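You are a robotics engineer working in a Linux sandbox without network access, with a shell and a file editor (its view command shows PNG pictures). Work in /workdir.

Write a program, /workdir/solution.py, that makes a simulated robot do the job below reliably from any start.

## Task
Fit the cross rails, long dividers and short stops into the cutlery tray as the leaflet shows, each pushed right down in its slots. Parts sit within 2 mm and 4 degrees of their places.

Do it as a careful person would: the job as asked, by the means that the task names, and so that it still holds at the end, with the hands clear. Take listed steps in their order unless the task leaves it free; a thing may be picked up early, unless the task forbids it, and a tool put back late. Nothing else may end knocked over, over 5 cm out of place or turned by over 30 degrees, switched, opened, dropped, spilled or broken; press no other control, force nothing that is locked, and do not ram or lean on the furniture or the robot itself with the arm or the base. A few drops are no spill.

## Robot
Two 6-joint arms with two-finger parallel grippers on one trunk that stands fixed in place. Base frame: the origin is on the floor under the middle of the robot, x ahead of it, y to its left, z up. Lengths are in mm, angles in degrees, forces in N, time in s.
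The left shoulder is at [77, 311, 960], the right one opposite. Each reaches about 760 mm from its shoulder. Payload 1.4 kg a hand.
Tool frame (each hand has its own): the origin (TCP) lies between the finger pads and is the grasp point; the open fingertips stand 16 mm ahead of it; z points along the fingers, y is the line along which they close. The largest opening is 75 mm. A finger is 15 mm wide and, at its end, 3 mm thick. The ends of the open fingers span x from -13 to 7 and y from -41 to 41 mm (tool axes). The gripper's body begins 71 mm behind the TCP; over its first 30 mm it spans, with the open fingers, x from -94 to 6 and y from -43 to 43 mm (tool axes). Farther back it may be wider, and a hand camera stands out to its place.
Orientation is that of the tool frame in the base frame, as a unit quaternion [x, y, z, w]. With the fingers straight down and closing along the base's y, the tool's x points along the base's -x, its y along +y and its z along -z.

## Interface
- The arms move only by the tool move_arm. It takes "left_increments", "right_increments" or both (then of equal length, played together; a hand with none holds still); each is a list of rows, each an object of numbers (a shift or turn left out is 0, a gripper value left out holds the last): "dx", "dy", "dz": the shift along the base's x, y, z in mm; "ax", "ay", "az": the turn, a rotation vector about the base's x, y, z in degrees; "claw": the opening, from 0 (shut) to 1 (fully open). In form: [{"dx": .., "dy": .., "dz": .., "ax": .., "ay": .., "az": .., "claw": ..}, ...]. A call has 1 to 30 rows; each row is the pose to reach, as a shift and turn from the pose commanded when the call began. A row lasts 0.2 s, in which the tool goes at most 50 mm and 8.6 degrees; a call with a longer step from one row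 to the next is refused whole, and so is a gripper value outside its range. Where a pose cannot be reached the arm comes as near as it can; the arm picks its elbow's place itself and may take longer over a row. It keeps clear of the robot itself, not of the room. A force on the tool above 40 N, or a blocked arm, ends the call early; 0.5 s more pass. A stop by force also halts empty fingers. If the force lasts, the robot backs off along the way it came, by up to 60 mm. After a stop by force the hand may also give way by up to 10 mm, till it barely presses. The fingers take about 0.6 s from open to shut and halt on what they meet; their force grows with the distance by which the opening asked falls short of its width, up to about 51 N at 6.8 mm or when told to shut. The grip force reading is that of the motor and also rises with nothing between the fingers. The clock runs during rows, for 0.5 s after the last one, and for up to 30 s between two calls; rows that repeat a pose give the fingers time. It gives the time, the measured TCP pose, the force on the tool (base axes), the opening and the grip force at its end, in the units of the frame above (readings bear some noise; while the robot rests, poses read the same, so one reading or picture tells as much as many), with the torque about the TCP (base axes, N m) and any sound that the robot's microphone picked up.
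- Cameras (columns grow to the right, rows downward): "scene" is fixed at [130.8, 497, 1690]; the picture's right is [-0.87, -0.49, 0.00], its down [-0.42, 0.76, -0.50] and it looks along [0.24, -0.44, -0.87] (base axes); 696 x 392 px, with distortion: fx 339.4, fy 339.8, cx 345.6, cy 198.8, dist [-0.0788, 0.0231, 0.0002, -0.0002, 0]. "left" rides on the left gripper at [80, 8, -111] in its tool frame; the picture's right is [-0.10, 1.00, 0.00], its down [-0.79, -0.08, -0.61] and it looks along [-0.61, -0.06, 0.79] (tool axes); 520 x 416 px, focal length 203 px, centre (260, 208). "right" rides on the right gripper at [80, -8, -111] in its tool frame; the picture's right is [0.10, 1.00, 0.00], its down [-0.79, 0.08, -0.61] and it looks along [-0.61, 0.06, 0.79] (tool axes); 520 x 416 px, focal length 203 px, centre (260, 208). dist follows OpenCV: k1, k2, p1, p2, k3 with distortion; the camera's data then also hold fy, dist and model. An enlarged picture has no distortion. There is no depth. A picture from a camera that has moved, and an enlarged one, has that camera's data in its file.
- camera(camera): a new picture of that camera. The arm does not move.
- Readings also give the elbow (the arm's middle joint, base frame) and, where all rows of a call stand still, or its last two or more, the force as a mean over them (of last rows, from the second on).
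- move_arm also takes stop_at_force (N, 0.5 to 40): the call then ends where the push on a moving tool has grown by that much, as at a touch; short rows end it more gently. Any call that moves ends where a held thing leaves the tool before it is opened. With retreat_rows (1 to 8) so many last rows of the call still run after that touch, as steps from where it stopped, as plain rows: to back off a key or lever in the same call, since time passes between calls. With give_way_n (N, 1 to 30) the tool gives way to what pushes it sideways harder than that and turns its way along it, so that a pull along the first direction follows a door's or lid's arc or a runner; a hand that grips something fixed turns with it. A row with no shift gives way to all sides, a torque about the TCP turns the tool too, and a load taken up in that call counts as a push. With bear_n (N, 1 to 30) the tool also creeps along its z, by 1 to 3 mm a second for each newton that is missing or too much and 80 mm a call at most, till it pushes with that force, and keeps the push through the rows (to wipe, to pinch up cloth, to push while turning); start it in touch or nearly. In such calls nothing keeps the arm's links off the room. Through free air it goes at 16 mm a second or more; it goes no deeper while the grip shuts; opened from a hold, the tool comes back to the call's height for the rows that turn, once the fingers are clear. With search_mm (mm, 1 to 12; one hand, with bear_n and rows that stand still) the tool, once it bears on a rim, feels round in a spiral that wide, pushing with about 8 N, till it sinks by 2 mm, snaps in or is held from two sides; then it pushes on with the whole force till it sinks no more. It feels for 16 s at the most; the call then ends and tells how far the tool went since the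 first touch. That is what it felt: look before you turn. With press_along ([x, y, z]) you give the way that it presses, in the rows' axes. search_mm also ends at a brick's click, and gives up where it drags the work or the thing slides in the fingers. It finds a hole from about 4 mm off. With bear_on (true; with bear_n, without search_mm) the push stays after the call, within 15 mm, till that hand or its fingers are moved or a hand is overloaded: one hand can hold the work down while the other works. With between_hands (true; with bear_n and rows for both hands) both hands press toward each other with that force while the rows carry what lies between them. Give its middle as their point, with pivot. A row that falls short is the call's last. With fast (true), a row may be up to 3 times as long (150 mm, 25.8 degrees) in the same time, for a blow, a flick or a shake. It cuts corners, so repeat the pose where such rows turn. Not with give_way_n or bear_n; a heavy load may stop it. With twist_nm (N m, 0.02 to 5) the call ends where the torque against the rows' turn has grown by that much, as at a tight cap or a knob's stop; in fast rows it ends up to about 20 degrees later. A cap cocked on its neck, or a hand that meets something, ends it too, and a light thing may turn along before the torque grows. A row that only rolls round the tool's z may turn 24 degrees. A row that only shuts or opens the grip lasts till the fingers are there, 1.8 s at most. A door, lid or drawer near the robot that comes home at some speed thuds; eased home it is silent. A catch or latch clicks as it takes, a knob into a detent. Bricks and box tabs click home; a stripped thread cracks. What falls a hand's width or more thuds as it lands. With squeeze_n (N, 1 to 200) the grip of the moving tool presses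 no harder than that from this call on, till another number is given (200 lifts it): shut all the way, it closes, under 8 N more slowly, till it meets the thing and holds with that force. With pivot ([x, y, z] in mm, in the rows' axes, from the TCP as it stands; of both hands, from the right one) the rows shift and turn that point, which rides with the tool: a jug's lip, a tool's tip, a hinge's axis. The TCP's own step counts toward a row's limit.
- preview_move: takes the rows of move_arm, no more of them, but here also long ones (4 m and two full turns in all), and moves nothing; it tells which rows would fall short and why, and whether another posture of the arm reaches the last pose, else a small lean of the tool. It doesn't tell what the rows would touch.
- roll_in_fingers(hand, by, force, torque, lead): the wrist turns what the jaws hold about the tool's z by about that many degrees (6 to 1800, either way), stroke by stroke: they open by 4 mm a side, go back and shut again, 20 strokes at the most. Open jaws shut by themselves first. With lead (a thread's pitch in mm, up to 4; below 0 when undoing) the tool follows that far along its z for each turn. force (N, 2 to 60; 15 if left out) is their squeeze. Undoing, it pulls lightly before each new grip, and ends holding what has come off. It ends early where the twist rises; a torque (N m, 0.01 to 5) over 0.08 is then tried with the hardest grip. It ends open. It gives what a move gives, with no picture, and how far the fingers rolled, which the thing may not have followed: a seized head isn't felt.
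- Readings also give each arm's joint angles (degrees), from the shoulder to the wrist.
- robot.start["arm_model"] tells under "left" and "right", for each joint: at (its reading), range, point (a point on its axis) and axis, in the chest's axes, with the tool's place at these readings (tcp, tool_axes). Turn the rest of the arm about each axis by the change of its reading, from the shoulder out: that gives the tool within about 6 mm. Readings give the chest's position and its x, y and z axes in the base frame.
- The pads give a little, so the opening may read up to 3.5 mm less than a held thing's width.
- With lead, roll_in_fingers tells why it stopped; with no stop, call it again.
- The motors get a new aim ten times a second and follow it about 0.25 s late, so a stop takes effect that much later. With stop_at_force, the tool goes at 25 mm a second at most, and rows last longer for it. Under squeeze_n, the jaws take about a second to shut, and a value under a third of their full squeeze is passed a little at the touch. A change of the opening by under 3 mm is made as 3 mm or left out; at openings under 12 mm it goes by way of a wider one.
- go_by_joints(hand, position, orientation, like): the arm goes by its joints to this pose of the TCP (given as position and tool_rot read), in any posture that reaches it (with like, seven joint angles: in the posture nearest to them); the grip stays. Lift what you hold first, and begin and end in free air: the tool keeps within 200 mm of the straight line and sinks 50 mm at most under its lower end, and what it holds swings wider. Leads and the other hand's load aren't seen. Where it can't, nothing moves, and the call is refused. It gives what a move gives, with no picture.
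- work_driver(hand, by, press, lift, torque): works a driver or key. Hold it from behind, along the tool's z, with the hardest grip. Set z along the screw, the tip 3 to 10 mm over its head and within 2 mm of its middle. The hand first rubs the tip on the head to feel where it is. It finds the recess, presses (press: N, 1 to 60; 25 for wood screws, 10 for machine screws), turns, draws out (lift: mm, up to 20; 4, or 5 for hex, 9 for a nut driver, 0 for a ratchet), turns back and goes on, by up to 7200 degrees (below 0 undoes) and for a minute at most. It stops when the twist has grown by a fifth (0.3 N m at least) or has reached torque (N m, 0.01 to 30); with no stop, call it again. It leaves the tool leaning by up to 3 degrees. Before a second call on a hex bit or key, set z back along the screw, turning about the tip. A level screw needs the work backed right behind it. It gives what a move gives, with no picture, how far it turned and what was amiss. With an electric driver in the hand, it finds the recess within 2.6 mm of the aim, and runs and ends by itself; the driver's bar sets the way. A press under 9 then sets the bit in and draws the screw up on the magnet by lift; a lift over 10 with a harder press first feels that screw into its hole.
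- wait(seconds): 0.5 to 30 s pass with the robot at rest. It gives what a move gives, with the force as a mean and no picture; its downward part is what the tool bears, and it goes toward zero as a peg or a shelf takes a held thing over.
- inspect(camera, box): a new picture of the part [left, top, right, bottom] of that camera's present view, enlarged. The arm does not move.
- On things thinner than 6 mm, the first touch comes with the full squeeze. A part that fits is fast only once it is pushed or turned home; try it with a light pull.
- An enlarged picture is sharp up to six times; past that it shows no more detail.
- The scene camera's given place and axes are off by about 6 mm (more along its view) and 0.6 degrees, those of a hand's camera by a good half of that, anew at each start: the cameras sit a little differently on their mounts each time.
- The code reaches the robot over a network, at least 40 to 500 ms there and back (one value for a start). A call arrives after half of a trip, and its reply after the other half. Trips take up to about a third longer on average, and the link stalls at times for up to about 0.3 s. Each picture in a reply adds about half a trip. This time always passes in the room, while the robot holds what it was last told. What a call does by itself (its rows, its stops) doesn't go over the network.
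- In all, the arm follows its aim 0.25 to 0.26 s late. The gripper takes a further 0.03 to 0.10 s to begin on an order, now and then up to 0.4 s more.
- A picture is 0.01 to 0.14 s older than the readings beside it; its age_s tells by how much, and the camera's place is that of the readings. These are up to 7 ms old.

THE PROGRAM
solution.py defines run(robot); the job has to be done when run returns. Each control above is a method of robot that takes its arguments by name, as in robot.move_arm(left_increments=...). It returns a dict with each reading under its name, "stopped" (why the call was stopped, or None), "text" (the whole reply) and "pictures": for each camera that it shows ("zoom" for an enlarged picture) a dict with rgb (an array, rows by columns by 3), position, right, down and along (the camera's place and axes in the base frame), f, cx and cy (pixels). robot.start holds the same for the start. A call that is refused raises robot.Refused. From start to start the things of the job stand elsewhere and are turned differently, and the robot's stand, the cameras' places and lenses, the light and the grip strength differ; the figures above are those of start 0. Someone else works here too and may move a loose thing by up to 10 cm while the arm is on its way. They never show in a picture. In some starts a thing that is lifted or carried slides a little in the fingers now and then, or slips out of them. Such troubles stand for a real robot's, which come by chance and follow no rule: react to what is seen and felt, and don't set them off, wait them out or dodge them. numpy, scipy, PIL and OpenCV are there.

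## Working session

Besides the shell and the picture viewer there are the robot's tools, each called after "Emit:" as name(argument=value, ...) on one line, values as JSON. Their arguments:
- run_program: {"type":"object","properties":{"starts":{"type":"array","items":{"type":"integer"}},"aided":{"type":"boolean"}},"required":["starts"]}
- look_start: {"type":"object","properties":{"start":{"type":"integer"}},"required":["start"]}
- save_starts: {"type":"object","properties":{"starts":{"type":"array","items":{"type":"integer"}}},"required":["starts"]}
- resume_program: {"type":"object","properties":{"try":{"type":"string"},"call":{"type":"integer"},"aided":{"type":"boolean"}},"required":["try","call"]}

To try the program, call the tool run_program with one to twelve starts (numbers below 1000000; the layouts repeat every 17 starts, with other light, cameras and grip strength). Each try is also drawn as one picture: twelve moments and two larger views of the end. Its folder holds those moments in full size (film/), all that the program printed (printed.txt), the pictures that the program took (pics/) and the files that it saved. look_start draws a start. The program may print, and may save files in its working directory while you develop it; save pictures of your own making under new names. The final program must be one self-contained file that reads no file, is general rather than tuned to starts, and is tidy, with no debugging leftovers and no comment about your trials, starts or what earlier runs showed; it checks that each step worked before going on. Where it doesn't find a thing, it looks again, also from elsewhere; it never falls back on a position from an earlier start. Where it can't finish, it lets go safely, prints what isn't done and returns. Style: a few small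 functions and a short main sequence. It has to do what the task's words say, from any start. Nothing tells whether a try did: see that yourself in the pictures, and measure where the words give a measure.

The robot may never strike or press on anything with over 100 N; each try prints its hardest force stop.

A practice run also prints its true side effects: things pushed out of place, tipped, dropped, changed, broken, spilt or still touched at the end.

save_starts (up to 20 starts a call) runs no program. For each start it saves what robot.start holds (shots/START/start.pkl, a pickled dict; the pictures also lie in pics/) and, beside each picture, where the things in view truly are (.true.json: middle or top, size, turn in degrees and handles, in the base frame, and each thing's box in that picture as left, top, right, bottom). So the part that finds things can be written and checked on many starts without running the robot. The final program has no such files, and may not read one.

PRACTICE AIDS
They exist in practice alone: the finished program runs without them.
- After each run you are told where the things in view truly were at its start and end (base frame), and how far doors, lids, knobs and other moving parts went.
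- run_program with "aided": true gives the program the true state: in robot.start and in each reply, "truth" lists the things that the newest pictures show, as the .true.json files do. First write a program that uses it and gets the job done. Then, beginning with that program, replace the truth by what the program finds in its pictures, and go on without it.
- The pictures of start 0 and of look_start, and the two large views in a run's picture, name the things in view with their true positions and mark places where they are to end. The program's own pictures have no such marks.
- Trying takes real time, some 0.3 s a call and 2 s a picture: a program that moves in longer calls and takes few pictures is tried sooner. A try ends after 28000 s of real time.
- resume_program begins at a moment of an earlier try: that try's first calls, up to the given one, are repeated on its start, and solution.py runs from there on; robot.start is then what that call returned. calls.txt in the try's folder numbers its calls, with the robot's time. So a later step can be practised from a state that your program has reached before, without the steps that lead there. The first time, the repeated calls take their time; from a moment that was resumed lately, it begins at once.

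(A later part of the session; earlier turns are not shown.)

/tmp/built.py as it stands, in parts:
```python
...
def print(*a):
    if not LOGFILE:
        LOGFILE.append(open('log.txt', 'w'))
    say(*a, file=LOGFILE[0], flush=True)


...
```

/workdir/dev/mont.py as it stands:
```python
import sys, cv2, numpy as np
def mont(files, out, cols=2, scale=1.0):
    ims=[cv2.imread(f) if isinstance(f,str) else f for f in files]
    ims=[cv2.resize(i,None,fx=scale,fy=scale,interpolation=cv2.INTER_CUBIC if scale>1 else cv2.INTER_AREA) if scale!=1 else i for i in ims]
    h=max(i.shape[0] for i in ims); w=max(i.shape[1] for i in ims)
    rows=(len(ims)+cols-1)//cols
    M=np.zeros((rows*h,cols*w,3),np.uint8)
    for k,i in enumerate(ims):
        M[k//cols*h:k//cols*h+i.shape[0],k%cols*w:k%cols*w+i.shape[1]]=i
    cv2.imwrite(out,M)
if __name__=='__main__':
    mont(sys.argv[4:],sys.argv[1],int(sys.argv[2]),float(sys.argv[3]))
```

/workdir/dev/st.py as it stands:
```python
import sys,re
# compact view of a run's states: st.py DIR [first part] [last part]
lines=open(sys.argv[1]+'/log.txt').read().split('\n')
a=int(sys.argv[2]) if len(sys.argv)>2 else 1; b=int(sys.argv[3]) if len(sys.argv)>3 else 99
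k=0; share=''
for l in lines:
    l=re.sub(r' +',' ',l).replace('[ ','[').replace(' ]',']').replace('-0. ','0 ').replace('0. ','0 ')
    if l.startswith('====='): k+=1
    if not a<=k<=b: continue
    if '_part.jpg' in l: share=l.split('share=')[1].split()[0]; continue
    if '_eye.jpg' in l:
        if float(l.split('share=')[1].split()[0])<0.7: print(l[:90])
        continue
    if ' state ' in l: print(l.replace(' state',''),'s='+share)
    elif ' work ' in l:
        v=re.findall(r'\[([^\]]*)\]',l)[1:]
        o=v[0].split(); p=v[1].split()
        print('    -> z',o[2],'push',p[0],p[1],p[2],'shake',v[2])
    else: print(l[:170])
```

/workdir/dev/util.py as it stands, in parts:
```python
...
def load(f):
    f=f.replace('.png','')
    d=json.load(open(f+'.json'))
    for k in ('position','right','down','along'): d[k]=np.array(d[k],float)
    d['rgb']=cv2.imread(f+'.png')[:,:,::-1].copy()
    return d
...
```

Emit:
run_program(starts=[0,4,7,14,2,16,6,13], aided=true)

```text
start 0: the program ran to its end; ended at 611 s after 447 calls; force stops 0; side effects: none; picture: runs/013_start0/film.png
truly, at the start (base frame, mm): cutlery tray middle [545.0, 35.0, 768.0], turned -90.0 degrees; cross rail middle [545.0, -120.0, 756.0], turned 0.0 degrees; cross rail middle [545.0, -160.0, 756.0], turned 0.0 degrees; long divider middle [545.0, -200.0, 770.0], turned -90.0 degrees; long divider middle [545.0, -240.0, 770.0], turned -90.0 degrees; long divider middle [545.0, -280.0, 770.0], turned -90.0 degrees; short stop middle [463.0, 207.0, 770.0], turned -90.0 degrees; short stop middle [518.0, 207.0, 770.0], turned -90.0 degrees; short stop middle [573.0, 207.0, 770.0], turned -90.0 degrees; short stop middle [628.0, 207.0, 770.0], turned -90.0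 degrees; brown mailer front wall middle [408.0, 520.0, 741.0], turned to 0.0 degrees (shut 90.0, open 0.0); brown mailer right front ear middle [409.0, 410.0, 741.0], turned to -0.0 degrees (shut 90.0, open 0.0); brown mailer left front ear middle [409.0, 630.0, 741.0], turned to -0.0 degrees (shut 90.0, open 0.0); brown mailer middle [495.0, 520.0, 741.0], turned -90.0 degrees; brown mailer right outer wall middle [495.0, 401.0, 741.0], turned to -0.0 degrees (shut 90.0, open 0.0); brown mailer right wall top middle [495.0, 367.0, 741.0], turned to 0.0 degrees (shut 90.0, open 0.0)
truly, at the end (base frame, mm): cutlery tray middle [455.0, 35.0, 767.0], turned -90.0 degrees; cross rail middle [446.0, 35.0, 757.0], turned 90.0 degrees; cross rail middle [366.0, 35.0, 756.0], turned 90.0 degrees; long divider middle [455.0, 87.0, 771.0], turned -90.0 degrees; long divider middle [456.0, 36.0, 771.0], turned -90.0 degrees; long divider middle [456.0, -16.0, 771.0], turned -90.0 degrees; short stop middle [505.0, -41.0, 771.0], turned -90.0 degrees; short stop middle [505.0, 62.0, 771.0], turned -89.0 degrees; short stop middle [549.0, 114.0, 771.0], turned -90.0 degrees; short stop middle [550.0, 11.0, 771.0], turned -90.0 degrees; brown mailer front wall middle [408.0, 520.0, 741.0], turned to 0.0 degrees (shut 90.0, open 0.0); brown mailer middle [495.0, 520.0, 741.0], turned -90.0 degrees; brown mailer left front ear middle [409.0, 630.0, 741.0], turned to -0.0 degrees (shut 90.0, open 0.0); brown mailer left outer wall middle [495.0, 639.0, 741.0], turned to -0.0 degrees (shut 90.0, open 0.0); brown mailer back wall middle [582.0, 520.0, 741.0], turned to -0.0 degrees (shut 90.0, open 0.0); brown mailer left wall top middle [495.0, 673.0, 741.0], turned to 0.0 degrees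 (shut 90.0, open 0.0)
truly, parts that move: brown mailer front wall turns from 90 (shut) to 0 (open) degrees: 0 at the start, 0 to 0 on the way, 0 at the end; brown mailer right front ear turns from 90 (shut) to 0 (open) degrees: -0 at the start, -0 to -0 on the way, -0 at the end; brown mailer left front ear turns from 90 (shut) to 0 (open) degrees: -0 at the start, -0 to -0 on the way, -0 at the end; brown mailer right outer wall turns from 90 (shut) to 0 (open) degrees: -0 at the start, -0 to -0 on the way, -0 at the end; brown mailer right wall top turns from 90 (shut) to 0 (open) degrees: 0 at the start, 0 to 0 on the way, 0 at the end; brown mailer right inner wall turns from 90 (shut) to 0 (open) degrees: 0 at the start, 0 to 0 on the way, 0 at the end; brown mailer right back ear turns from 90 (shut) to 0 (open) degrees: 0 at the start, 0 to 0 on the way, 0 at the end; brown mailer right lid wing turns from 90 (shut) to 0 (open) degrees: 0 at the start, 0 to 0 on the way, 0 at the end
HOME True
HOME True

start 4: the program ran to its end; ended at 778 s after 578 calls; force stops 0; side effects: cutlery stop2 is still touched; picture: runs/013_start4/film.png
truly, at the start (base frame, mm): cutlery tray middle [545.0, 35.0, 768.0], turned -90.0 degrees; cross rail middle [545.0, -120.0, 756.0], turned 0.0 degrees; cross rail middle [545.0, -160.0, 756.0], turned 0.0 degrees; long divider middle [545.0, -200.0, 770.0], turned -90.0 degrees; long divider middle [545.0, -240.0, 770.0], turned -90.0 degrees; long divider middle [514.0, -312.0, 765.0], turned -92.0 degrees; short stop middle [463.0, 207.0, 770.0], turned -90.0 degrees; short stop middle [518.0, 207.0, 770.0], turned -90.0 degrees; short stop middle [573.0, 207.0, 770.0], turned -90.0 degrees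; short stop middle [628.0, 207.0, 770.0], turned -90.0 degrees; brown mailer front wall middle [408.0, 520.0, 741.0], turned to 0.0 degrees (shut 90.0, open 0.0); brown mailer right front ear middle [409.0, 410.0, 741.0], turned to -0.0 degrees (shut 90.0, open 0.0); brown mailer left front ear middle [409.0, 630.0, 741.0], turned to -0.0 degrees (shut 90.0, open 0.0); brown mailer middle [495.0, 520.0, 741.0], turned -90.0 degrees; brown mailer right outer wall middle [495.0, 401.0, 741.0], turned to -0.0 degrees (shut 90.0, open 0.0); brown mailer right wall top middle [495.0, 367.0, 741.0], turned to 0.0 degrees (shut 90.0, open 0.0)
truly, at the end (base frame, mm): cutlery tray middle [438.0, 61.0, 767.0], turned -83.0 degrees; cross rail middle [428.0, 60.0, 757.0], turned 97.0 degrees; cross rail middle [349.0, 51.0, 756.0], turned 97.0 degrees; long divider middle [432.0, 113.0, 771.0], turned -83.0 degrees; long divider middle [438.0, 62.0, 771.0], turned -83.0 degrees; long divider middle [444.0, 11.0, 771.0], turned -83.0 degrees; short stop middle [523.0, 149.0, 771.0], turned -83.0 degrees; short stop middle [484.0, 93.0, 771.0], turned -83.0 degrees; short stop middle [496.0, -7.0, 827.0], turned -83.0 degrees; short stop middle [530.0, 46.0, 782.0], turned -72.0 degrees; cutlery tray leaflet middle [843.0, 31.0, 873.0], turned -100.0 degrees; brown mailer right inner wall middle [495.0, 334.0, 741.0], turned to 0.0 degrees (shut 90.0, open 0.0); brown mailer right wall top middle [495.0, 367.0, 741.0], turned to 0.0 degrees (shut 90.0, open 0.0); brown mailer right outer wall middle [495.0, 401.0, 741.0], turned to -0.0 degrees (shut 90.0, open 0.0); brown mailer right back ear middle [581.0, 410.0, 741.0], turned to 0.0 degrees (shut 90.0, open 0.0); brown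 mailer right front ear middle [409.0, 410.0, 741.0], turned to -0.0 degrees (shut 90.0, open 0.0)
truly, parts that move: brown mailer front wall turns from 90 (shut) to 0 (open) degrees: 0 at the start, 0 to 0 on the way, 0 at the end; brown mailer right front ear turns from 90 (shut) to 0 (open) degrees: -0 at the start, -0 to -0 on the way, -0 at the end; brown mailer left front ear turns from 90 (shut) to 0 (open) degrees: -0 at the start, -0 to -0 on the way, -0 at the end; brown mailer right outer wall turns from 90 (shut) to 0 (open) degrees: -0 at the start, -0 to -0 on the way, -0 at the end; brown mailer right wall top turns from 90 (shut) to 0 (open) degrees: 0 at the start, 0 to 0 on the way, 0 at the end; brown mailer right inner wall turns from 90 (shut) to 0 (open) degrees: 0 at the start, 0 to 0 on the way, 0 at the end; brown mailer right back ear turns from 90 (shut) to 0 (open) degrees: 0 at the start, 0 to 0 on the way, 0 at the end; brown mailer right lid wing turns from 90 (shut) to 0 (open) degrees: 0 at the start, 0 to 0 on the way, 0 at the end
HOME False
insert failed [578] short stop 5.1

start 7: the program ran to its end; ended at 724 s after 472 calls; force stops 0; side effects: none; picture: runs/013_start7/film.png
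truly, at the start (base frame, mm): cutlery tray middle [545.0, 35.0, 768.0], turned -90.0 degrees; cross rail middle [545.0, -120.0, 756.0], turned 0.0 degrees; cross rail middle [545.0, -160.0, 756.0], turned 0.0 degrees; long divider middle [545.0, -200.0, 770.0], turned -90.0 degrees; long divider middle [545.0, -240.0, 770.0], turned -90.0 degrees; long divider middle [545.0, -280.0, 770.0], turned -90.0 degrees; short stop middle [463.0, 207.0, 770.0], turned -90.0 degrees; short stop middle [518.0, 207.0, 770.0], turned -90.0 degrees; short stop middle [573.0, 207.0, 770.0], turned -90.0 degrees; short stop middle [628.0, 207.0, 770.0], turned -90.0 degrees; brown mailer front wall middle [408.0, 520.0, 741.0], turned to 0.0 degrees (shut 90.0, open 0.0); brown mailer right front ear middle [409.0, 410.0, 741.0], turned to -0.0 degrees (shut 90.0, open 0.0); brown mailer left front ear middle [409.0, 630.0, 741.0], turned to -0.0 degrees (shut 90.0, open 0.0); brown mailer middle [495.0, 520.0, 741.0], turned -90.0 degrees; brown mailer right outer wall middle [495.0, 401.0, 741.0], turned to -0.0 degrees (shut 90.0, open 0.0); brown mailer right wall top middle [495.0, 367.0, 741.0], turned to 0.0 degrees (shut 90.0, open 0.0)
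truly, at the end (base frame, mm): cutlery tray middle [455.0, 36.0, 767.0], turned -89.0 degrees; cross rail middle [445.0, 36.0, 757.0], turned 90.0 degrees; cross rail middle [365.0, 35.0, 756.0], turned 90.0 degrees; long divider middle [455.0, 88.0, 771.0], turned -89.0 degrees; long divider middle [456.0, 36.0, 771.0], turned -89.0 degrees; long divider middle [455.0, -15.0, 771.0], turned -89.0 degrees; short stop middle [549.0, 114.0, 771.0], turned -90.0 degrees; short stop middle [504.0, 63.0, 771.0], turned -89.0 degrees; short stop middle [505.0, -40.0, 771.0], turned -89.0 degrees; short stop middle [550.0, 11.0, 771.0], turned -90.0 degrees; brown mailer right outer wall middle [495.0, 401.0, 741.0], turned to -0.0 degrees (shut 90.0, open 0.0); brown mailer right wall top middle [495.0, 367.0, 741.0], turned to 0.0 degrees (shut 90.0, open 0.0); brown mailer right inner wall middle [495.0, 334.0, 741.0], turned to 0.0 degrees (shut 90.0, open 0.0); brown mailer right back ear middle [581.0, 410.0, 741.0], turned to 0.0 degrees (shut 90.0, open 0.0)
truly, parts that move: brown mailer front wall turns from 90 (shut) to 0 (open) degrees: 0 at the start, 0 to 0 on the way, 0 at the end; brown mailer right front ear turns from 90 (shut) to 0 (open) degrees: -0 at the start, -0 to -0 on the way, -0 at the end; brown mailer left front ear turns from 90 (shut) to 0 (open) degrees: -0 at the start, -0 to -0 on the way, -0 at the end; brown mailer right outer wall turns from 90 (shut) to 0 (open) degrees: -0 at the start, -0 to -0 on the way, -0 at the end; brown mailer right wall top turns from 90 (shut) to 0 (open) degrees: 0 at the start, 0 to 0 on the way, 0 at the end; brown mailer right inner wall turns from 90 (shut) to 0 (open) degrees: 0 at the start, 0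 to 0 on the way, 0 at the end; brown mailer right back ear turns from 90 (shut) to 0 (open) degrees: 0 at the start, 0 to 0 on the way, 0 at the end; brown mailer right lid wing turns from 90 (shut) to 0 (open) degrees: 0 at the start, 0 to 0 on the way, 0 at the end
HOME True

start 14: the program ran to its end; ended at 472 s after 376 calls; force stops 0; side effects: cutlery stop1 is still touched; picture: runs/013_start14/film.png
truly, at the start (base frame, mm): cutlery tray middle [545.0, 35.0, 768.0], turned -90.0 degrees; cross rail middle [545.0, -120.0, 756.0], turned 0.0 degrees; cross rail middle [545.0, -160.0, 756.0], turned 0.0 degrees; long divider middle [545.0, -200.0, 770.0], turned -90.0 degrees; long divider middle [545.0, -240.0, 770.0], turned -90.0 degrees; long divider middle [547.0, -304.0, 765.0], turned -90.0 degrees; short stop middle [463.0, 207.0, 770.0], turned -90.0 degrees; short stop middle [518.0, 207.0, 770.0], turned -90.0 degrees; short stop middle [573.0, 207.0, 770.0], turned -90.0 degrees; short stop middle [628.0, 207.0, 770.0], turned -90.0 degrees; brown mailer front wall middle [408.0, 520.0, 741.0], turned to 0.0 degrees (shut 90.0, open 0.0); brown mailer right front ear middle [409.0, 410.0, 741.0], turned to -0.0 degrees (shut 90.0, open 0.0); brown mailer left front ear middle [409.0, 630.0, 741.0], turned to -0.0 degrees (shut 90.0, open 0.0); brown mailer middle [495.0, 520.0, 741.0], turned -90.0 degrees; brown mailer right outer wall middle [495.0, 401.0, 741.0], turned to -0.0 degrees (shut 90.0, open 0.0); brown mailer right wall top middle [495.0, 367.0, 741.0], turned to 0.0 degrees (shut 90.0, open 0.0)
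truly, at the end (base frame, mm): cutlery tray middle [449.0, 36.0, 767.0], turned -89.0 degrees; cross rail middle [439.0, 35.0, 757.0], turned 91.0 degrees; cross rail middle [359.0, 34.0, 756.0], turned 91.0 degrees; long divider middle [447.0, 87.0, 771.0], turned -89.0 degrees; long divider middle [449.0, 35.0, 771.0], turned -89.0 degrees; long divider middle [450.0, -16.0, 771.0], turned -89.0 degrees; short stop middle [542.0, 115.0, 771.0], turned -89.0 degrees; short stop middle [493.0, 75.0, 832.0], turned 91.0 degrees; short stop middle [573.0, 207.0, 770.0], turned -90.0 degrees; short stop middle [628.0, 207.0, 770.0], turned -90.0 degrees; brown mailer right inner wall middle [495.0, 334.0, 741.0], turned to 0.0 degrees (shut 90.0, open 0.0); brown mailer right wall top middle [495.0, 367.0, 741.0], turned to 0.0 degrees (shut 90.0, open 0.0); brown mailer right outer wall middle [495.0, 401.0, 741.0], turned to -0.0 degrees (shut 90.0, open 0.0); brown mailer right front ear middle [409.0, 410.0, 741.0], turned to -0.0 degrees (shut 90.0, open 0.0); brown mailer right back ear middle [581.0, 410.0, 741.0], turned to 0.0 degrees (shut 90.0, open 0.0); cutlery tray leaflet middle [865.0, -43.0, 873.0], turned -86.0 degrees
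truly, parts that move: brown mailer front wall turns from 90 (shut) to 0 (open) degrees: 0 at the start, 0 to 0 on the way, 0 at the end; brown mailer right front ear turns from 90 (shut) to 0 (open) degrees: -0 at the start, -0 to -0 on the way, -0 at the end; brown mailer left front ear turns from 90 (shut) to 0 (open) degrees: -0 at the start, -0 to -0 on the way, -0 at the end; brown mailer right outer wall turns from 90 (shut) to 0 (open) degrees: -0 at the start, -0 to -0 on the way, -0 at the end; brown mailer right wall top turns from 90 (shut) to 0 (open) degrees: 0 at the start, 0 to 0 on the way, 0 at the end; brown mailer right inner wall turns from 90 (shut) to 0 (open) degrees: 0 at the start, 0 to 0 on the way, 0 at the end; brown mailer right back ear turns from 90 (shut) to 0 (open) degrees: 0 at the start, 0 to 0 on the way, 0 at the end; brown mailer right lid wing turns from 90 (shut) to 0 (open) degrees: 0 at the start, 0 to 0 on the way, 0 at the end
insert failed [376] short stop 5.0

start 2: the program ran to its end; ended at 544 s after 406 calls; force stops 0; side effects: none; picture: runs/013_start2/film.png
truly, at the start (base frame, mm): cutlery tray middle [445.0, 35.0, 768.0], turned -90.0 degrees; cross rail middle [445.0, -120.0, 756.0], turned 0.0 degrees; cross rail middle [445.0, -160.0, 756.0], turned 0.0 degrees; long divider middle [445.0, -200.0, 770.0], turned -90.0 degrees; long divider middle [445.0, -240.0, 770.0], turned -90.0 degrees; long divider middle [450.0, -307.0, 765.0], turned -91.0 degrees; short stop middle [363.0, 207.0, 770.0], turned -90.0 degrees; short stop middle [418.0, 207.0, 770.0], turned -90.0 degrees; short stop middle [473.0, 207.0, 770.0], turned -90.0 degrees; short stop middle [528.0,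 207.0, 770.0], turned -90.0 degrees; brown mailer right inner wall middle [395.0, 334.0, 741.0], turned to 0.0 degrees (shut 90.0, open 0.0); brown mailer right wall top middle [395.0, 367.0, 741.0], turned to 0.0 degrees (shut 90.0, open 0.0); brown mailer right front ear middle [309.0, 410.0, 741.0], turned to -0.0 degrees (shut 90.0, open 0.0); brown mailer right outer wall middle [395.0, 401.0, 741.0], turned to -0.0 degrees (shut 90.0, open 0.0); brown mailer right back ear middle [481.0, 410.0, 741.0], turned to 0.0 degrees (shut 90.0, open 0.0)
truly, at the end (base frame, mm): cutlery tray middle [445.0, 35.0, 768.0], turned -90.0 degrees; cross rail middle [355.0, 35.0, 757.0], turned 90.0 degrees; cross rail middle [435.0, 35.0, 757.0], turned 90.0 degrees; long divider middle [445.0, 87.0, 771.0], turned -90.0 degrees; long divider middle [446.0, 35.0, 771.0], turned -90.0 degrees; long divider middle [445.0, -16.0, 771.0], turned -90.0 degrees; short stop middle [495.0, -43.0, 771.0], turned -91.0 degrees; short stop middle [495.0, 61.0, 772.0], turned -90.0 degrees; short stop middle [540.0, 9.0, 772.0], turned -90.0 degrees; short stop middle [540.0, 112.0, 771.0], turned -90.0 degrees; brown mailer right front ear middle [309.0, 410.0, 741.0], turned to -0.0 degrees (shut 90.0, open 0.0); brown mailer front wall middle [308.0, 520.0, 741.0], turned to 0.0 degrees (shut 90.0, open 0.0); brown mailer right outer wall middle [395.0, 401.0, 741.0], turned to -0.0 degrees (shut 90.0, open 0.0); brown mailer right wall top middle [395.0, 367.0, 741.0], turned to 0.0 degrees (shut 90.0, open 0.0); brown mailer right inner wall middle [395.0, 334.0, 741.0], turned to 0.0 degrees (shut 90.0, open 0.0); brown mailer middle [395.0, 520.0, 741.0], turned -90.0 degrees
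truly, parts that move: brown mailer right inner wall turns from 90 (shut) to 0 (open) degrees: 0 at the start, 0 to 0 on the way, 0 at the end; brown mailer right wall top turns from 90 (shut) to 0 (open) degrees: 0 at the start, 0 to 0 on the way, 0 at the end; brown mailer right front ear turns from 90 (shut) to 0 (open) degrees: -0 at the start, -0 to -0 on the way, -0 at the end; brown mailer right outer wall turns from 90 (shut) to 0 (open) degrees: -0 at the start, -0 to -0 on the way, -0 at the end; brown mailer right back ear turns from 90 (shut) to 0 (open) degrees: 0 at the start, 0 to 0 on the way, 0 at the end; brown mailer front wall turns from 90 (shut) to 0 (open) degrees: 0 at the start, 0 to 0 on the way, 0 at the end; brown mailer right lid wing turns from 90 (shut) to 0 (open) degrees: 0 at the start, 0 to 0 on the way, 0 at the end
HOME True

start 16: the program ran to its end; ended at 613 s after 441 calls; force stops 0; side effects: none; picture: runs/013_start16/film.png
truly, at the start (base frame, mm): cutlery tray middle [445.0, 35.0, 768.0], turned -90.0 degrees; cross rail middle [496.0, -96.0, 751.0], turned -1.0 degrees; cross rail middle [445.0, -160.0, 756.0], turned 0.0 degrees; long divider middle [445.0, -200.0, 770.0], turned -90.0 degrees; long divider middle [445.0, -240.0, 770.0], turned -90.0 degrees; long divider middle [445.0, -280.0, 770.0], turned -90.0 degrees; short stop middle [363.0, 207.0, 770.0], turned -90.0 degrees; short stop middle [418.0, 207.0, 770.0], turned -90.0 degrees; short stop middle [473.0, 207.0, 770.0], turned -90.0 degrees; short stop middle [528.0, 207.0, 770.0], turned -90.0 degrees; brown mailer right inner wall middle [395.0, 334.0, 741.0], turned to 0.0 degrees (shut 90.0, open 0.0); brown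 mailer right wall top middle [395.0, 367.0, 741.0], turned to 0.0 degrees (shut 90.0, open 0.0); brown mailer right outer wall middle [395.0, 401.0, 741.0], turned to -0.0 degrees (shut 90.0, open 0.0); brown mailer right front ear middle [309.0, 410.0, 741.0], turned to -0.0 degrees (shut 90.0, open 0.0); brown mailer right back ear middle [481.0, 410.0, 741.0], turned to 0.0 degrees (shut 90.0, open 0.0); brown mailer right lid wing middle [568.0, 420.0, 741.0], turned to 0.0 degrees (shut 90.0, open 0.0)
truly, at the end (base frame, mm): cutlery tray middle [445.0, 35.0, 768.0], turned -90.0 degrees; cross rail middle [355.0, 35.0, 757.0], turned 90.0 degrees; cross rail middle [435.0, 35.0, 757.0], turned 90.0 degrees; long divider middle [445.0, 87.0, 771.0], turned -90.0 degrees; long divider middle [445.0, 35.0, 771.0], turned -90.0 degrees; long divider middle [446.0, -16.0, 771.0], turned -90.0 degrees; short stop middle [495.0, -43.0, 771.0], turned -91.0 degrees; short stop middle [495.0, 61.0, 771.0], turned -90.0 degrees; short stop middle [540.0, 10.0, 772.0], turned -89.0 degrees; short stop middle [540.0, 112.0, 771.0], turned -90.0 degrees; brown mailer right front ear middle [309.0, 410.0, 741.0], turned to -0.0 degrees (shut 90.0, open 0.0); brown mailer front wall middle [308.0, 520.0, 741.0], turned to 0.0 degrees (shut 90.0, open 0.0); brown mailer right outer wall middle [395.0, 401.0, 741.0], turned to -0.0 degrees (shut 90.0, open 0.0); brown mailer right inner wall middle [395.0, 334.0, 741.0], turned to 0.0 degrees (shut 90.0, open 0.0); brown mailer middle [395.0, 520.0, 741.0], turned -90.0 degrees; brown mailer right back ear middle [481.0, 410.0, 741.0], turned to 0.0 degrees (shut 90.0, open 0.0)
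truly, parts that move: brown mailer right inner wall turns from 90 (shut) to 0 (open) degrees: 0 at the start, 0 to 0 on the way, 0 at the end; brown mailer right wall top turns from 90 (shut) to 0 (open) degrees: 0 at the start, 0 to 0 on the way, 0 at the end; brown mailer right outer wall turns from 90 (shut) to 0 (open) degrees: -0 at the start, -0 to -0 on the way, -0 at the end; brown mailer right front ear turns from 90 (shut) to 0 (open) degrees: -0 at the start, -0 to -0 on the way, -0 at the end; brown mailer right back ear turns from 90 (shut) to 0 (open) degrees: 0 at the start, 0 to 0 on the way, 0 at the end; brown mailer right lid wing turns from 90 (shut) to 0 (open) degrees: 0 at the start, 0 to 0 on the way, 0 at the end; brown mailer front wall turns from 90 (shut) to 0 (open) degrees: 0 at the start, 0 to 0 on the way, 0 at the end; brown mailer back wall turns from 90 (shut) to 0 (open) degrees: -0 at the start, -0 to -0 on the way, -0 at the end

start 6: the program ran to its end; ended at 835 s after 587 calls; force stops 0; side effects: cutlery stop2 is still touched; picture: runs/013_start6/film.png
truly, at the start (base frame, mm): cutlery tray middle [393.0, -185.0, 768.0], turned -91.0 degrees; cross rail middle [345.0, -320.0, 756.0], turned 0.0 degrees; cross rail middle [345.0, -360.0, 756.0], turned 0.0 degrees; long divider middle [345.0, -400.0, 770.0], turned -90.0 degrees; long divider middle [345.0, -440.0, 770.0], turned -90.0 degrees; long divider middle [353.0, -507.0, 765.0], turned -90.0 degrees; short stop middle [263.0, 7.0, 770.0], turned -90.0 degrees; short stop middle [318.0, 7.0, 770.0], turned -90.0 degrees; short stop middle [373.0, 7.0, 770.0], turned -90.0 degrees; short stop middle [428.0, 7.0, 770.0], turned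 -90.0 degrees; brown mailer right inner wall middle [295.0, 134.0, 741.0], turned to 0.0 degrees (shut 90.0, open 0.0); brown mailer right wall top middle [295.0, 167.0, 741.0], turned to 0.0 degrees (shut 90.0, open 0.0); brown mailer right outer wall middle [295.0, 201.0, 741.0], turned to -0.0 degrees (shut 90.0, open 0.0); brown mailer right front ear middle [209.0, 210.0, 741.0], turned to -0.0 degrees (shut 90.0, open 0.0); brown mailer right back ear middle [381.0, 210.0, 741.0], turned to 0.0 degrees (shut 90.0, open 0.0); brown mailer right lid wing middle [468.0, 221.0, 741.0], turned to 0.0 degrees (shut 90.0, open 0.0)
truly, at the end (base frame, mm): cutlery tray middle [386.0, -190.0, 768.0], turned -91.0 degrees; cross rail middle [376.0, -190.0, 757.0], turned 89.0 degrees; cross rail middle [296.0, -188.0, 757.0], turned 89.0 degrees; long divider middle [387.0, -138.0, 771.0], turned -91.0 degrees; long divider middle [387.0, -190.0, 771.0], turned -91.0 degrees; long divider middle [385.0, -242.0, 771.0], turned -91.0 degrees; short stop middle [263.0, 7.0, 770.0], turned -90.0 degrees; short stop middle [500.0, -114.0, 783.0], turned -91.0 degrees; short stop middle [434.0, -217.0, 836.0], turned -91.0 degrees; short stop middle [428.0, 7.0, 770.0], turned -90.0 degrees; cutlery tray leaflet middle [681.0, -166.0, 873.0], turned -88.0 degrees; brown mailer right inner wall middle [295.0, 134.0, 741.0], turned to 0.0 degrees (shut 90.0, open 0.0); brown mailer right wall top middle [295.0, 167.0, 741.0], turned to 0.0 degrees (shut 90.0, open 0.0); brown mailer right outer wall middle [295.0, 201.0, 741.0], turned to -0.0 degrees (shut 90.0, open 0.0); brown mailer right back ear middle [381.0, 210.0, 741.0], turned to 0.0 degrees (shut 90.0, open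 0.0); brown mailer right front ear middle [209.0, 210.0, 741.0], turned to -0.0 degrees (shut 90.0, open 0.0)
truly, parts that move: brown mailer right inner wall turns from 90 (shut) to 0 (open) degrees: 0 at the start, 0 to 0 on the way, 0 at the end; brown mailer right wall top turns from 90 (shut) to 0 (open) degrees: 0 at the start, 0 to 0 on the way, 0 at the end; brown mailer right outer wall turns from 90 (shut) to 0 (open) degrees: -0 at the start, -0 to -0 on the way, -0 at the end; brown mailer right front ear turns from 90 (shut) to 0 (open) degrees: -0 at the start, -0 to -0 on the way, -0 at the end; brown mailer right back ear turns from 90 (shut) to 0 (open) degrees: 0 at the start, 0 to 0 on the way, 0 at the end; brown mailer right lid wing turns from 90 (shut) to 0 (open) degrees: 0 at the start, 0 to 0 on the way, 0 at the end; brown mailer left outer wall turns from 90 (shut) to 0 (open) degrees: -0 at the start, -0 to -0 on the way, -0 at the end; brown mailer left wall top turns from 90 (shut) to 0 (open) degrees: 0 at the start, 0 to 0 on the way, 0 at the end
HOME False
HOME False
insert failed [587] short stop 5.0

start 13: the program ran to its end; ended at 670 s after 401 calls; force stops 0; side effects: none; picture: runs/013_start13/film.png
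truly, at the start (base frame, mm): cutlery tray middle [396.0, 163.0, 768.0], turned -45.0 degrees; cross rail middle [506.0, 53.0, 756.0], turned 45.0 degrees; cross rail middle [534.0, 25.0, 756.0], turned 45.0 degrees; long divider middle [562.0, -3.0, 770.0], turned -45.0 degrees; long divider middle [590.0, -32.0, 770.0], turned -45.0 degrees; long divider middle [619.0, -60.0, 770.0], turned -45.0 degrees; short stop middle [216.0, 226.0, 770.0], turned -45.0 degrees; short stop middle [255.0, 265.0, 770.0], turned -45.0 degrees; short stop middle [294.0, 304.0, 770.0], turned -45.0 degrees; short stop middle [333.0, 343.0, 770.0], turned -45.0 degrees; brown mailer right inner wall middle [149.0, 339.0, 741.0], turned to 0.0 degrees (shut 90.0, open 0.0); brown mailer right outer wall middle [102.0, 386.0, 741.0], turned to -0.0 degrees (shut 90.0, open 0.0); brown mailer right back ear middle [156.0, 453.0, 741.0], turned to 0.0 degrees (shut 90.0, open 0.0); brown mailer right lid wing middle [210.0, 522.0, 741.0], turned to 0.0 degrees (shut 90.0, open 0.0); cutlery tray leaflet middle [619.0, 380.0, 873.0], turned -30.0 degrees; brown mailer back wall middle [79.0, 532.0, 741.0], turned to -0.0 degrees (shut 90.0, open 0.0)
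truly, at the end (base frame, mm): cutlery tray middle [396.0, 163.0, 768.0], turned -45.0 degrees; cross rail middle [389.0, 155.0, 757.0], turned -45.0 degrees; cross rail middle [332.0, 99.0, 757.0], turned 135.0 degrees; long divider middle [432.0, 126.0, 771.0], turned -45.0 degrees; long divider middle [395.0, 162.0, 771.0], turned -45.0 degrees; long divider middle [359.0, 199.0, 771.0], turned -45.0 degrees; short stop middle [408.0, 284.0, 771.0], turned -45.0 degrees; short stop middle [412.0, 216.0, 771.0], turned -45.0 degrees; short stop middle [480.0, 212.0, 771.0], turned -45.0 degrees; short stop middle [486.0, 144.0, 772.0], turned -45.0 degrees; brown mailer right back ear middle [156.0, 453.0, 741.0], turned to 0.0 degrees (shut 90.0, open 0.0); brown mailer right lid wing middle [210.0, 522.0, 741.0], turned to 0.0 degrees (shut 90.0, open 0.0); brown mailer right inner wall middle [149.0, 339.0, 741.0], turned to 0.0 degrees (shut 90.0, open 0.0); brown mailer right outer wall middle [102.0, 386.0, 741.0], turned to -0.0 degrees (shut 90.0, open 0.0); brown mailer lid middle [139.0, 592.0, 741.0], turned to -0.0 degrees (shut 90.0, open 0.0); brown mailer back wall middle [79.0, 532.0, 741.0], turned to -0.0 degrees (shut 90.0, open 0.0)
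truly, parts that move: brown mailer right inner wall turns from 90 (shut) to 0 (open) degrees: 0 at the start, 0 to 0 on the way, 0 at the end; brown mailer right outer wall turns from 90 (shut) to 0 (open) degrees: -0 at the start, -0 to -0 on the way, -0 at the end; brown mailer right back ear turns from 90 (shut) to 0 (open) degrees: 0 at the start, 0 to 0 on the way, 0 at the end; brown mailer right lid wing turns from 90 (shut) to 0 (open) degrees: 0 at the start, 0 to 0 on the way, 0 at the end; brown mailer back wall turns from 90 (shut) to 0 (open) degrees: -0 at the start, -0 to -0 on the way, -0 at the end; brown mailer lid turns from 90 (shut) to 0 (open) degrees: -0 at the start, -0 to -0 on the way, -0 at the end; brown mailer right wall top turns from 90 (shut) to 0 (open) degrees: 0 at the start, 0 to 0 on the way, 0 at the end; brown mailer right front ear turns from 90 (shut) to 0 (open) degrees: -0 at the start, -0 to -0 on the way, -0 at the end
```

```bash
cd /workdir; for s in 0 4 7 14; do echo "-- $s"; grep -E 'tray (held|slid)|truth tray|NOTE' runs/013_start$s/log.txt | cut -c1-200; done; tail -12 runs/013_start0/log.txt | cut -c1-200; python3 dev/st.py runs/013_start14 7 7 | cut -c1-170 | head -40
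```

```text
-- 0
[239] tray held w=9.8 miss=[ 0.4  0.7  0.6 -0.1  0.1 -0.1]
[246] tray slid tray=[444.9  35.3 740.    0.    0.    0.4]
truth tray [array([449.,  36., 738.,   0.,   0.,   1.])]
[438] tray held w=9.8 miss=[ 0.5 -0.1  1.2 -0.1 -0.1 -0.1]
[445] tray slid tray=[451.1  37.  740.    0.    0.   -0. ]
-- 4
[236] tray held w=9.9 miss=[-0.6  0.5  0.5  0.   0.   0. ]
[243] tray slid tray=[444.3  35.9 740.    0.    0.    0.7]
truth tray [array([450.,  38., 738.,   0.,   0.,   1.])]
-- 7
[248] tray held w=9.9 miss=[ 0.5  0.2  0.7  0.1 -0.1  0.2]
[255] tray slid tray=[448.6  37.5 740.    0.    0.    0.7]
truth tray [array([450.,  36., 738.,   0.,   0.,   1.])]
[463] tray held w=9.9 miss=[ 0.6 -0.9  0.7 -0.4  0.   0.1]
[470] tray slid tray=[450.9  38.8 740.    0.    0.    0.2]
-- 14
[233] tray held w=9.9 miss=[-0.1  0.   0.1  0.1  0.3 -0. ]
[240] tray slid tray=[444.6  33.2 740.    0.    0.    0.3]
truth tray [array([449.,  36., 738.,   0.,   0.,   1.])]
[424] work offset=[0. 0. 0. 0. 0. 0.] push=[ 0  0 -8  0  0  0] shake=[0 0 0]
RESULT True
[429] d303_eye.jpg share=0.84 moved=[ 0.1  0.2 -0.2 -0.1  0.1 -0. ]
[430] d304_eye.jpg share=0.88 moved=[ 1.5  0.1 -1.2  0.4 -0.   0.2]
[430] d305_part.jpg share=0.74 moved=[ 0.2  0.1 -0.  -0.1  0.3 -0. ]
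[430] d306_part.jpg share=0.74 moved=[ 0.2  0.1 -0.  -0.1  0.3 -0. ]
[430] state x=0.17 y=[0.1 0.1] h=[ 0.1 -0.2] home=0.74 err=[-0.1 -0.2 -2.   0. ]
[433] d307_eye.jpg share=0.94 moved=[2.4 1.5 2.  0.3 0.1 0.3]
[435] d308_eye.jpg share=0.92 moved=[2.5 2.3 2.4 0.3 0.1 0.3]
[438] tray held w=9.8 miss=[ 0.5 -0.1  1.2 -0.1 -0.1 -0.1]
[445] d309_eye.jpg share=0.9 moved=[-4.9 -1.4 -0.6 -0.1  0.  -0.5]
[445] tray slid tray=[451.1  37.  740.    0.    0.   -0. ]
===== short stop left cost 3.6 [50 25.8] width 6.0 lean 25 28.0
[288] shut miss=[-0.6 0 -0.7 0 0.1 -0.1] w=5.0
[292] post tool=[324.6 -40.4 985.6] heading=30.0 joints=[47.1 -6.1 118.2 25.7 102.6 15.8] cost=7.67 options=31
[295] x=2.91 y=[-2. -1.7] h=[68.8 69.1] F=[-0.6 -0.1 -1.3] slip=[0 0.1 -2.5 0 -0.4 0.1] err=[0.5 -0.6 -1.1 1.] s=0.72
[298] x=-1.78 y=[0.4 0.4] h=[56.8 54.7] F=[4.1 -0.7 0.5] slip=[-1.6 -0.1 -4. 0.1 -2.6 -0.] err=[-1.2 -0.2 0.7 1.] s=0.6
[302] x=0.34 y=[0.4 0.3] h=[56.4 56.4] F=[-1.5 0.5 -0.3] slip=[-0.8 -0.1 -4. 0.1 -2.6 0.] err=[-0.1 -0.2 0.4 3.] s=0.5
    -> z 50 push 0 0 -2.5 shake 0 0 0
[306] x=2.56 y=[1.5 1.3] h=[43.6 44.5] F=[1.2 0.1 0.2] slip=[-0.9 -0.2 -4. 0.1 -2.6 0.] err=[-0.2 -0.3 0.1 4.] s=0.44
[313] x=0.97 y=[-0.2 0.2] h=[38.9 38.8] F=[-5.3 2.1 12.4] slip=[-0.8 -0.1 -4.2 0 -2.5 -0.] err=[-0.4 -0.4 -0.1 4.] s=0.42
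    -> z 12. push 0 0 -2.5 shake 0 0 0
[317] x=-14.24 y=[0 -0.3] h=[25.3 22.8] F=[-1. -1.4 6.1] slip=[-0.8 0 -4.2 0 -2.5 0.] err=[-7.5 -0.7 -4. 28.] s=0.26
[320] x=-12.78 y=[1.4 1.2] h=[58.6 56.5] F=[0.2 0.7 -0.6] slip=[-0.8 0 -4.2 0 -2.5 0.] err=[-7.3 -0.6 -3.4 28.] s=0.24
[327] x=0.14 y=[1.2 1.1] h=[53.7 53.9] F=[2. -1.6 0.2] slip=[-0.8 0 -4.2 0 -2.5 0.] err=[-7.4 -0.3 -4.2 31.] s=0.26
[332] x=-0.25 y=[0.1 0.] h=[55.5 55.6] F=[-0.7 0 0.3] slip=[-0.8 0 -4.2 0 -2.5 0.] err=[-6.7 -0.3 -4.4 30.] s=0.24
    -> z 50 push 0 0 -2.5 shake 0 0 0
[336] x=2.74 y=[3.7 3.7] h=[43.2 43.9] F=[-0.5 0.2 1.3] slip=[-0.8 0 -4.2 0 -2.5 0.] err=[-7. -1. -4.4 31.] s=0.3
[343] x=-1.65 y=[-0.9 -0.8] h=[29.8 29.5] F=[-3.1 1.2 8.] slip=[-0.8 0 -4.2 0 -2.5 -0.] err=[-6.9 -0.2 -4.4 30.] s=0.28
[350] x=-2.23 y=[-1. -0.9] h=[29.4 29.1] F=[-2. -0.5 8.4] slip=[-0.8 0 -4.2 0 -2.5 0.] err=[-7.5 -0.3 -3.7 30.] s=0.33
[357] x=-2.33 y=[-0.9 -0.9] h=[29.3 29.] F=[-2.9 -0.3 8.8] slip=[-0.8 0 -4.2 0 -2.5 0.] err=[-6.6 -0.2 -3.8 30.] s=0.29
    -> z 12. push 0 0 -2.5 shake 0 0 0
[361] x=-5.12 y=[-0.9 -0.9] h=[27.2 26.3] F=[0.6 -0.6 6.4] slip=[-0.8 0 -4.2 0 -2.5 -0.] err=[-8.1 -0.2 -4.3 34.] s=0.26
[364] x=-3.36 y=[1.6 1.5] h=[56.1 55.7] F=[-0.1 -0.5 -1.] slip=[-0.8 0 -4.2 0 -2.5 -0.] err=[-8.6 -0.2 -5.1 34.] s=0.22
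[369] x=0.34 y=[-0.5 -0.7] h=[55.7 55.8] F=[0.4 -0.4 -0.2] slip=[-0.8 0 -4.2 0 -2.5 0.] err=[-8.1 -0.9 -5.2 35.] s=0.23
    -> z 50 push 0 0 -2.5 shake 0 0 0
[373] x=18.84 y=[3.6 3.4] h=[45. 54.7] F=[-0.4 0.7 0.4] slip=[4.6 -0.6 -12.1 0.1 6.7 -0.1] err=[3.1 0 -0.5 36.] s=0.53
[376] x=20.71 y=[4.8 4.4] h=[58.1 68.2] F=[-4.3 1.3 -1.9] slip=[4.6 0 -12.1 0 6.7 0.] err=[3.7 -1. -0.2 36.] s=0.37
RESULT False
```

```bash
cd /workdir && python3 - <<'E'
import pickle,numpy as np
np.set_printoptions(precision=1,suppress=True,linewidth=200)
L=pickle.load(open('runs/013_start0/log.pkl','rb'))
for c,side,before,aims,rd,j,F,o in L:
    if 236<=c<=246 or 436<=c<=446: print(c,side,'aim',aims[-1][:3,3],'read',rd[:3,3],'F',F,o,len(aims))
E
ls runs/013_start0/pics | tail -8; ls runs/013_start0/film; python3 dev/mont.py /tmp/m.png 2 1 runs/013_start0/d307_eye.jpg runs/013_start0/d309_eye.jpg
```

```text
237 left aim [399.1  70.6 791.1] read [400.4  70.2 794.7] F [ 0.4 -0.7  0.2] 34.3 5
238 left aim [397.8  70.9 789.6] read [399.1  70.9 792.6] F [-2.4  1.   0.9] 34.3 2
239 left aim [397.8  70.9 789.6] read [398.4  70.  792.2] F [0.1 1.2 1.2] 9.8 4
240 left aim [299.   70.7 790.5] read [311.9  70.  791.9] F [ 5.5 -0.7  0.7] 9.8 16
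241 left aim [294.2  71.2 791.1] read [307.2  69.6 791.6] F [ 5.   0.9 -0.3] 9.8 2
242 left aim [289.4  72.  792. ] read [300.6  69.6 791.1] F [ 3.6  0.1 -1.2] 9.8 2
243 left aim [299.6  69.8 789.1] read [301.6  69.3 790.9] F [-0.4  1.4  0.8] 9.8 2
244 left aim [299.6  69.8 789.1] read [301.5  69.3 791. ] F [ 0.1  0.5 -0.7] 33.9 4
245 left aim [300.7  70.  844.2] read [299.6  72.  841.9] F [0.7 0.  0.2] 33.9 7
436 left aim [301.9  70.  790.8] read [304.3  69.8 793.8] F [0.6 0.5 0.6] 33.9 6
437 left aim [300.5  70.2 788.8] read [302.2  70.  790.6] F [ 0.3  0.4 -0.1] 33.9 2
438 left aim [300.5  70.2 788.8] read [302.   70.1 790.1] F [ 0.6  0.3 -0.2] 9.8 4
439 left aim [401.2  71.6 788.9] read [315.8  70.7 791.7] F [-17.8  -1.9   2.9] 15.4 17
440 left aim [406.   72.2 787.5] read [315.8  70.9 791. ] F [-15.   -5.7   7.5] 14.3 2
441 left aim [410.8  72.6 786.7] read [315.7  70.9 790.3] F [-16.2  -4.7   9.9] 12.9 2
442 left aim [315.7  71.2 788.8] read [310.7  71.4 791.2] F [-3.9 -0.2  2.6] 12.6 15
443 left aim [315.7  71.2 788.8] read [312.3  71.8 790.4] F [-2.   0.1  0. ] 33.6 4
444 left aim [312.2  72.7 844.1] read [311.1  74.4 840.9] F [ 0.5  0.1 -1.1] 33.6 7
446 left aim [270.4 412.4 989.7] read [270.3 411.9 990. ] F [-1.3  0.  -0.2] 33.6 26
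475_left.json
475_left.png
478_left.json
478_left.png
480_left.json
480_left.png
490_left.json
490_left.png
00_0s.png
01_30s.png
02_64s.png
03_92s.png
04_118s.png
05_151s.png
06_202s.png
07_253s.png
08_314s.png
09_395s.png
10_518s.png
11_611s.png
```

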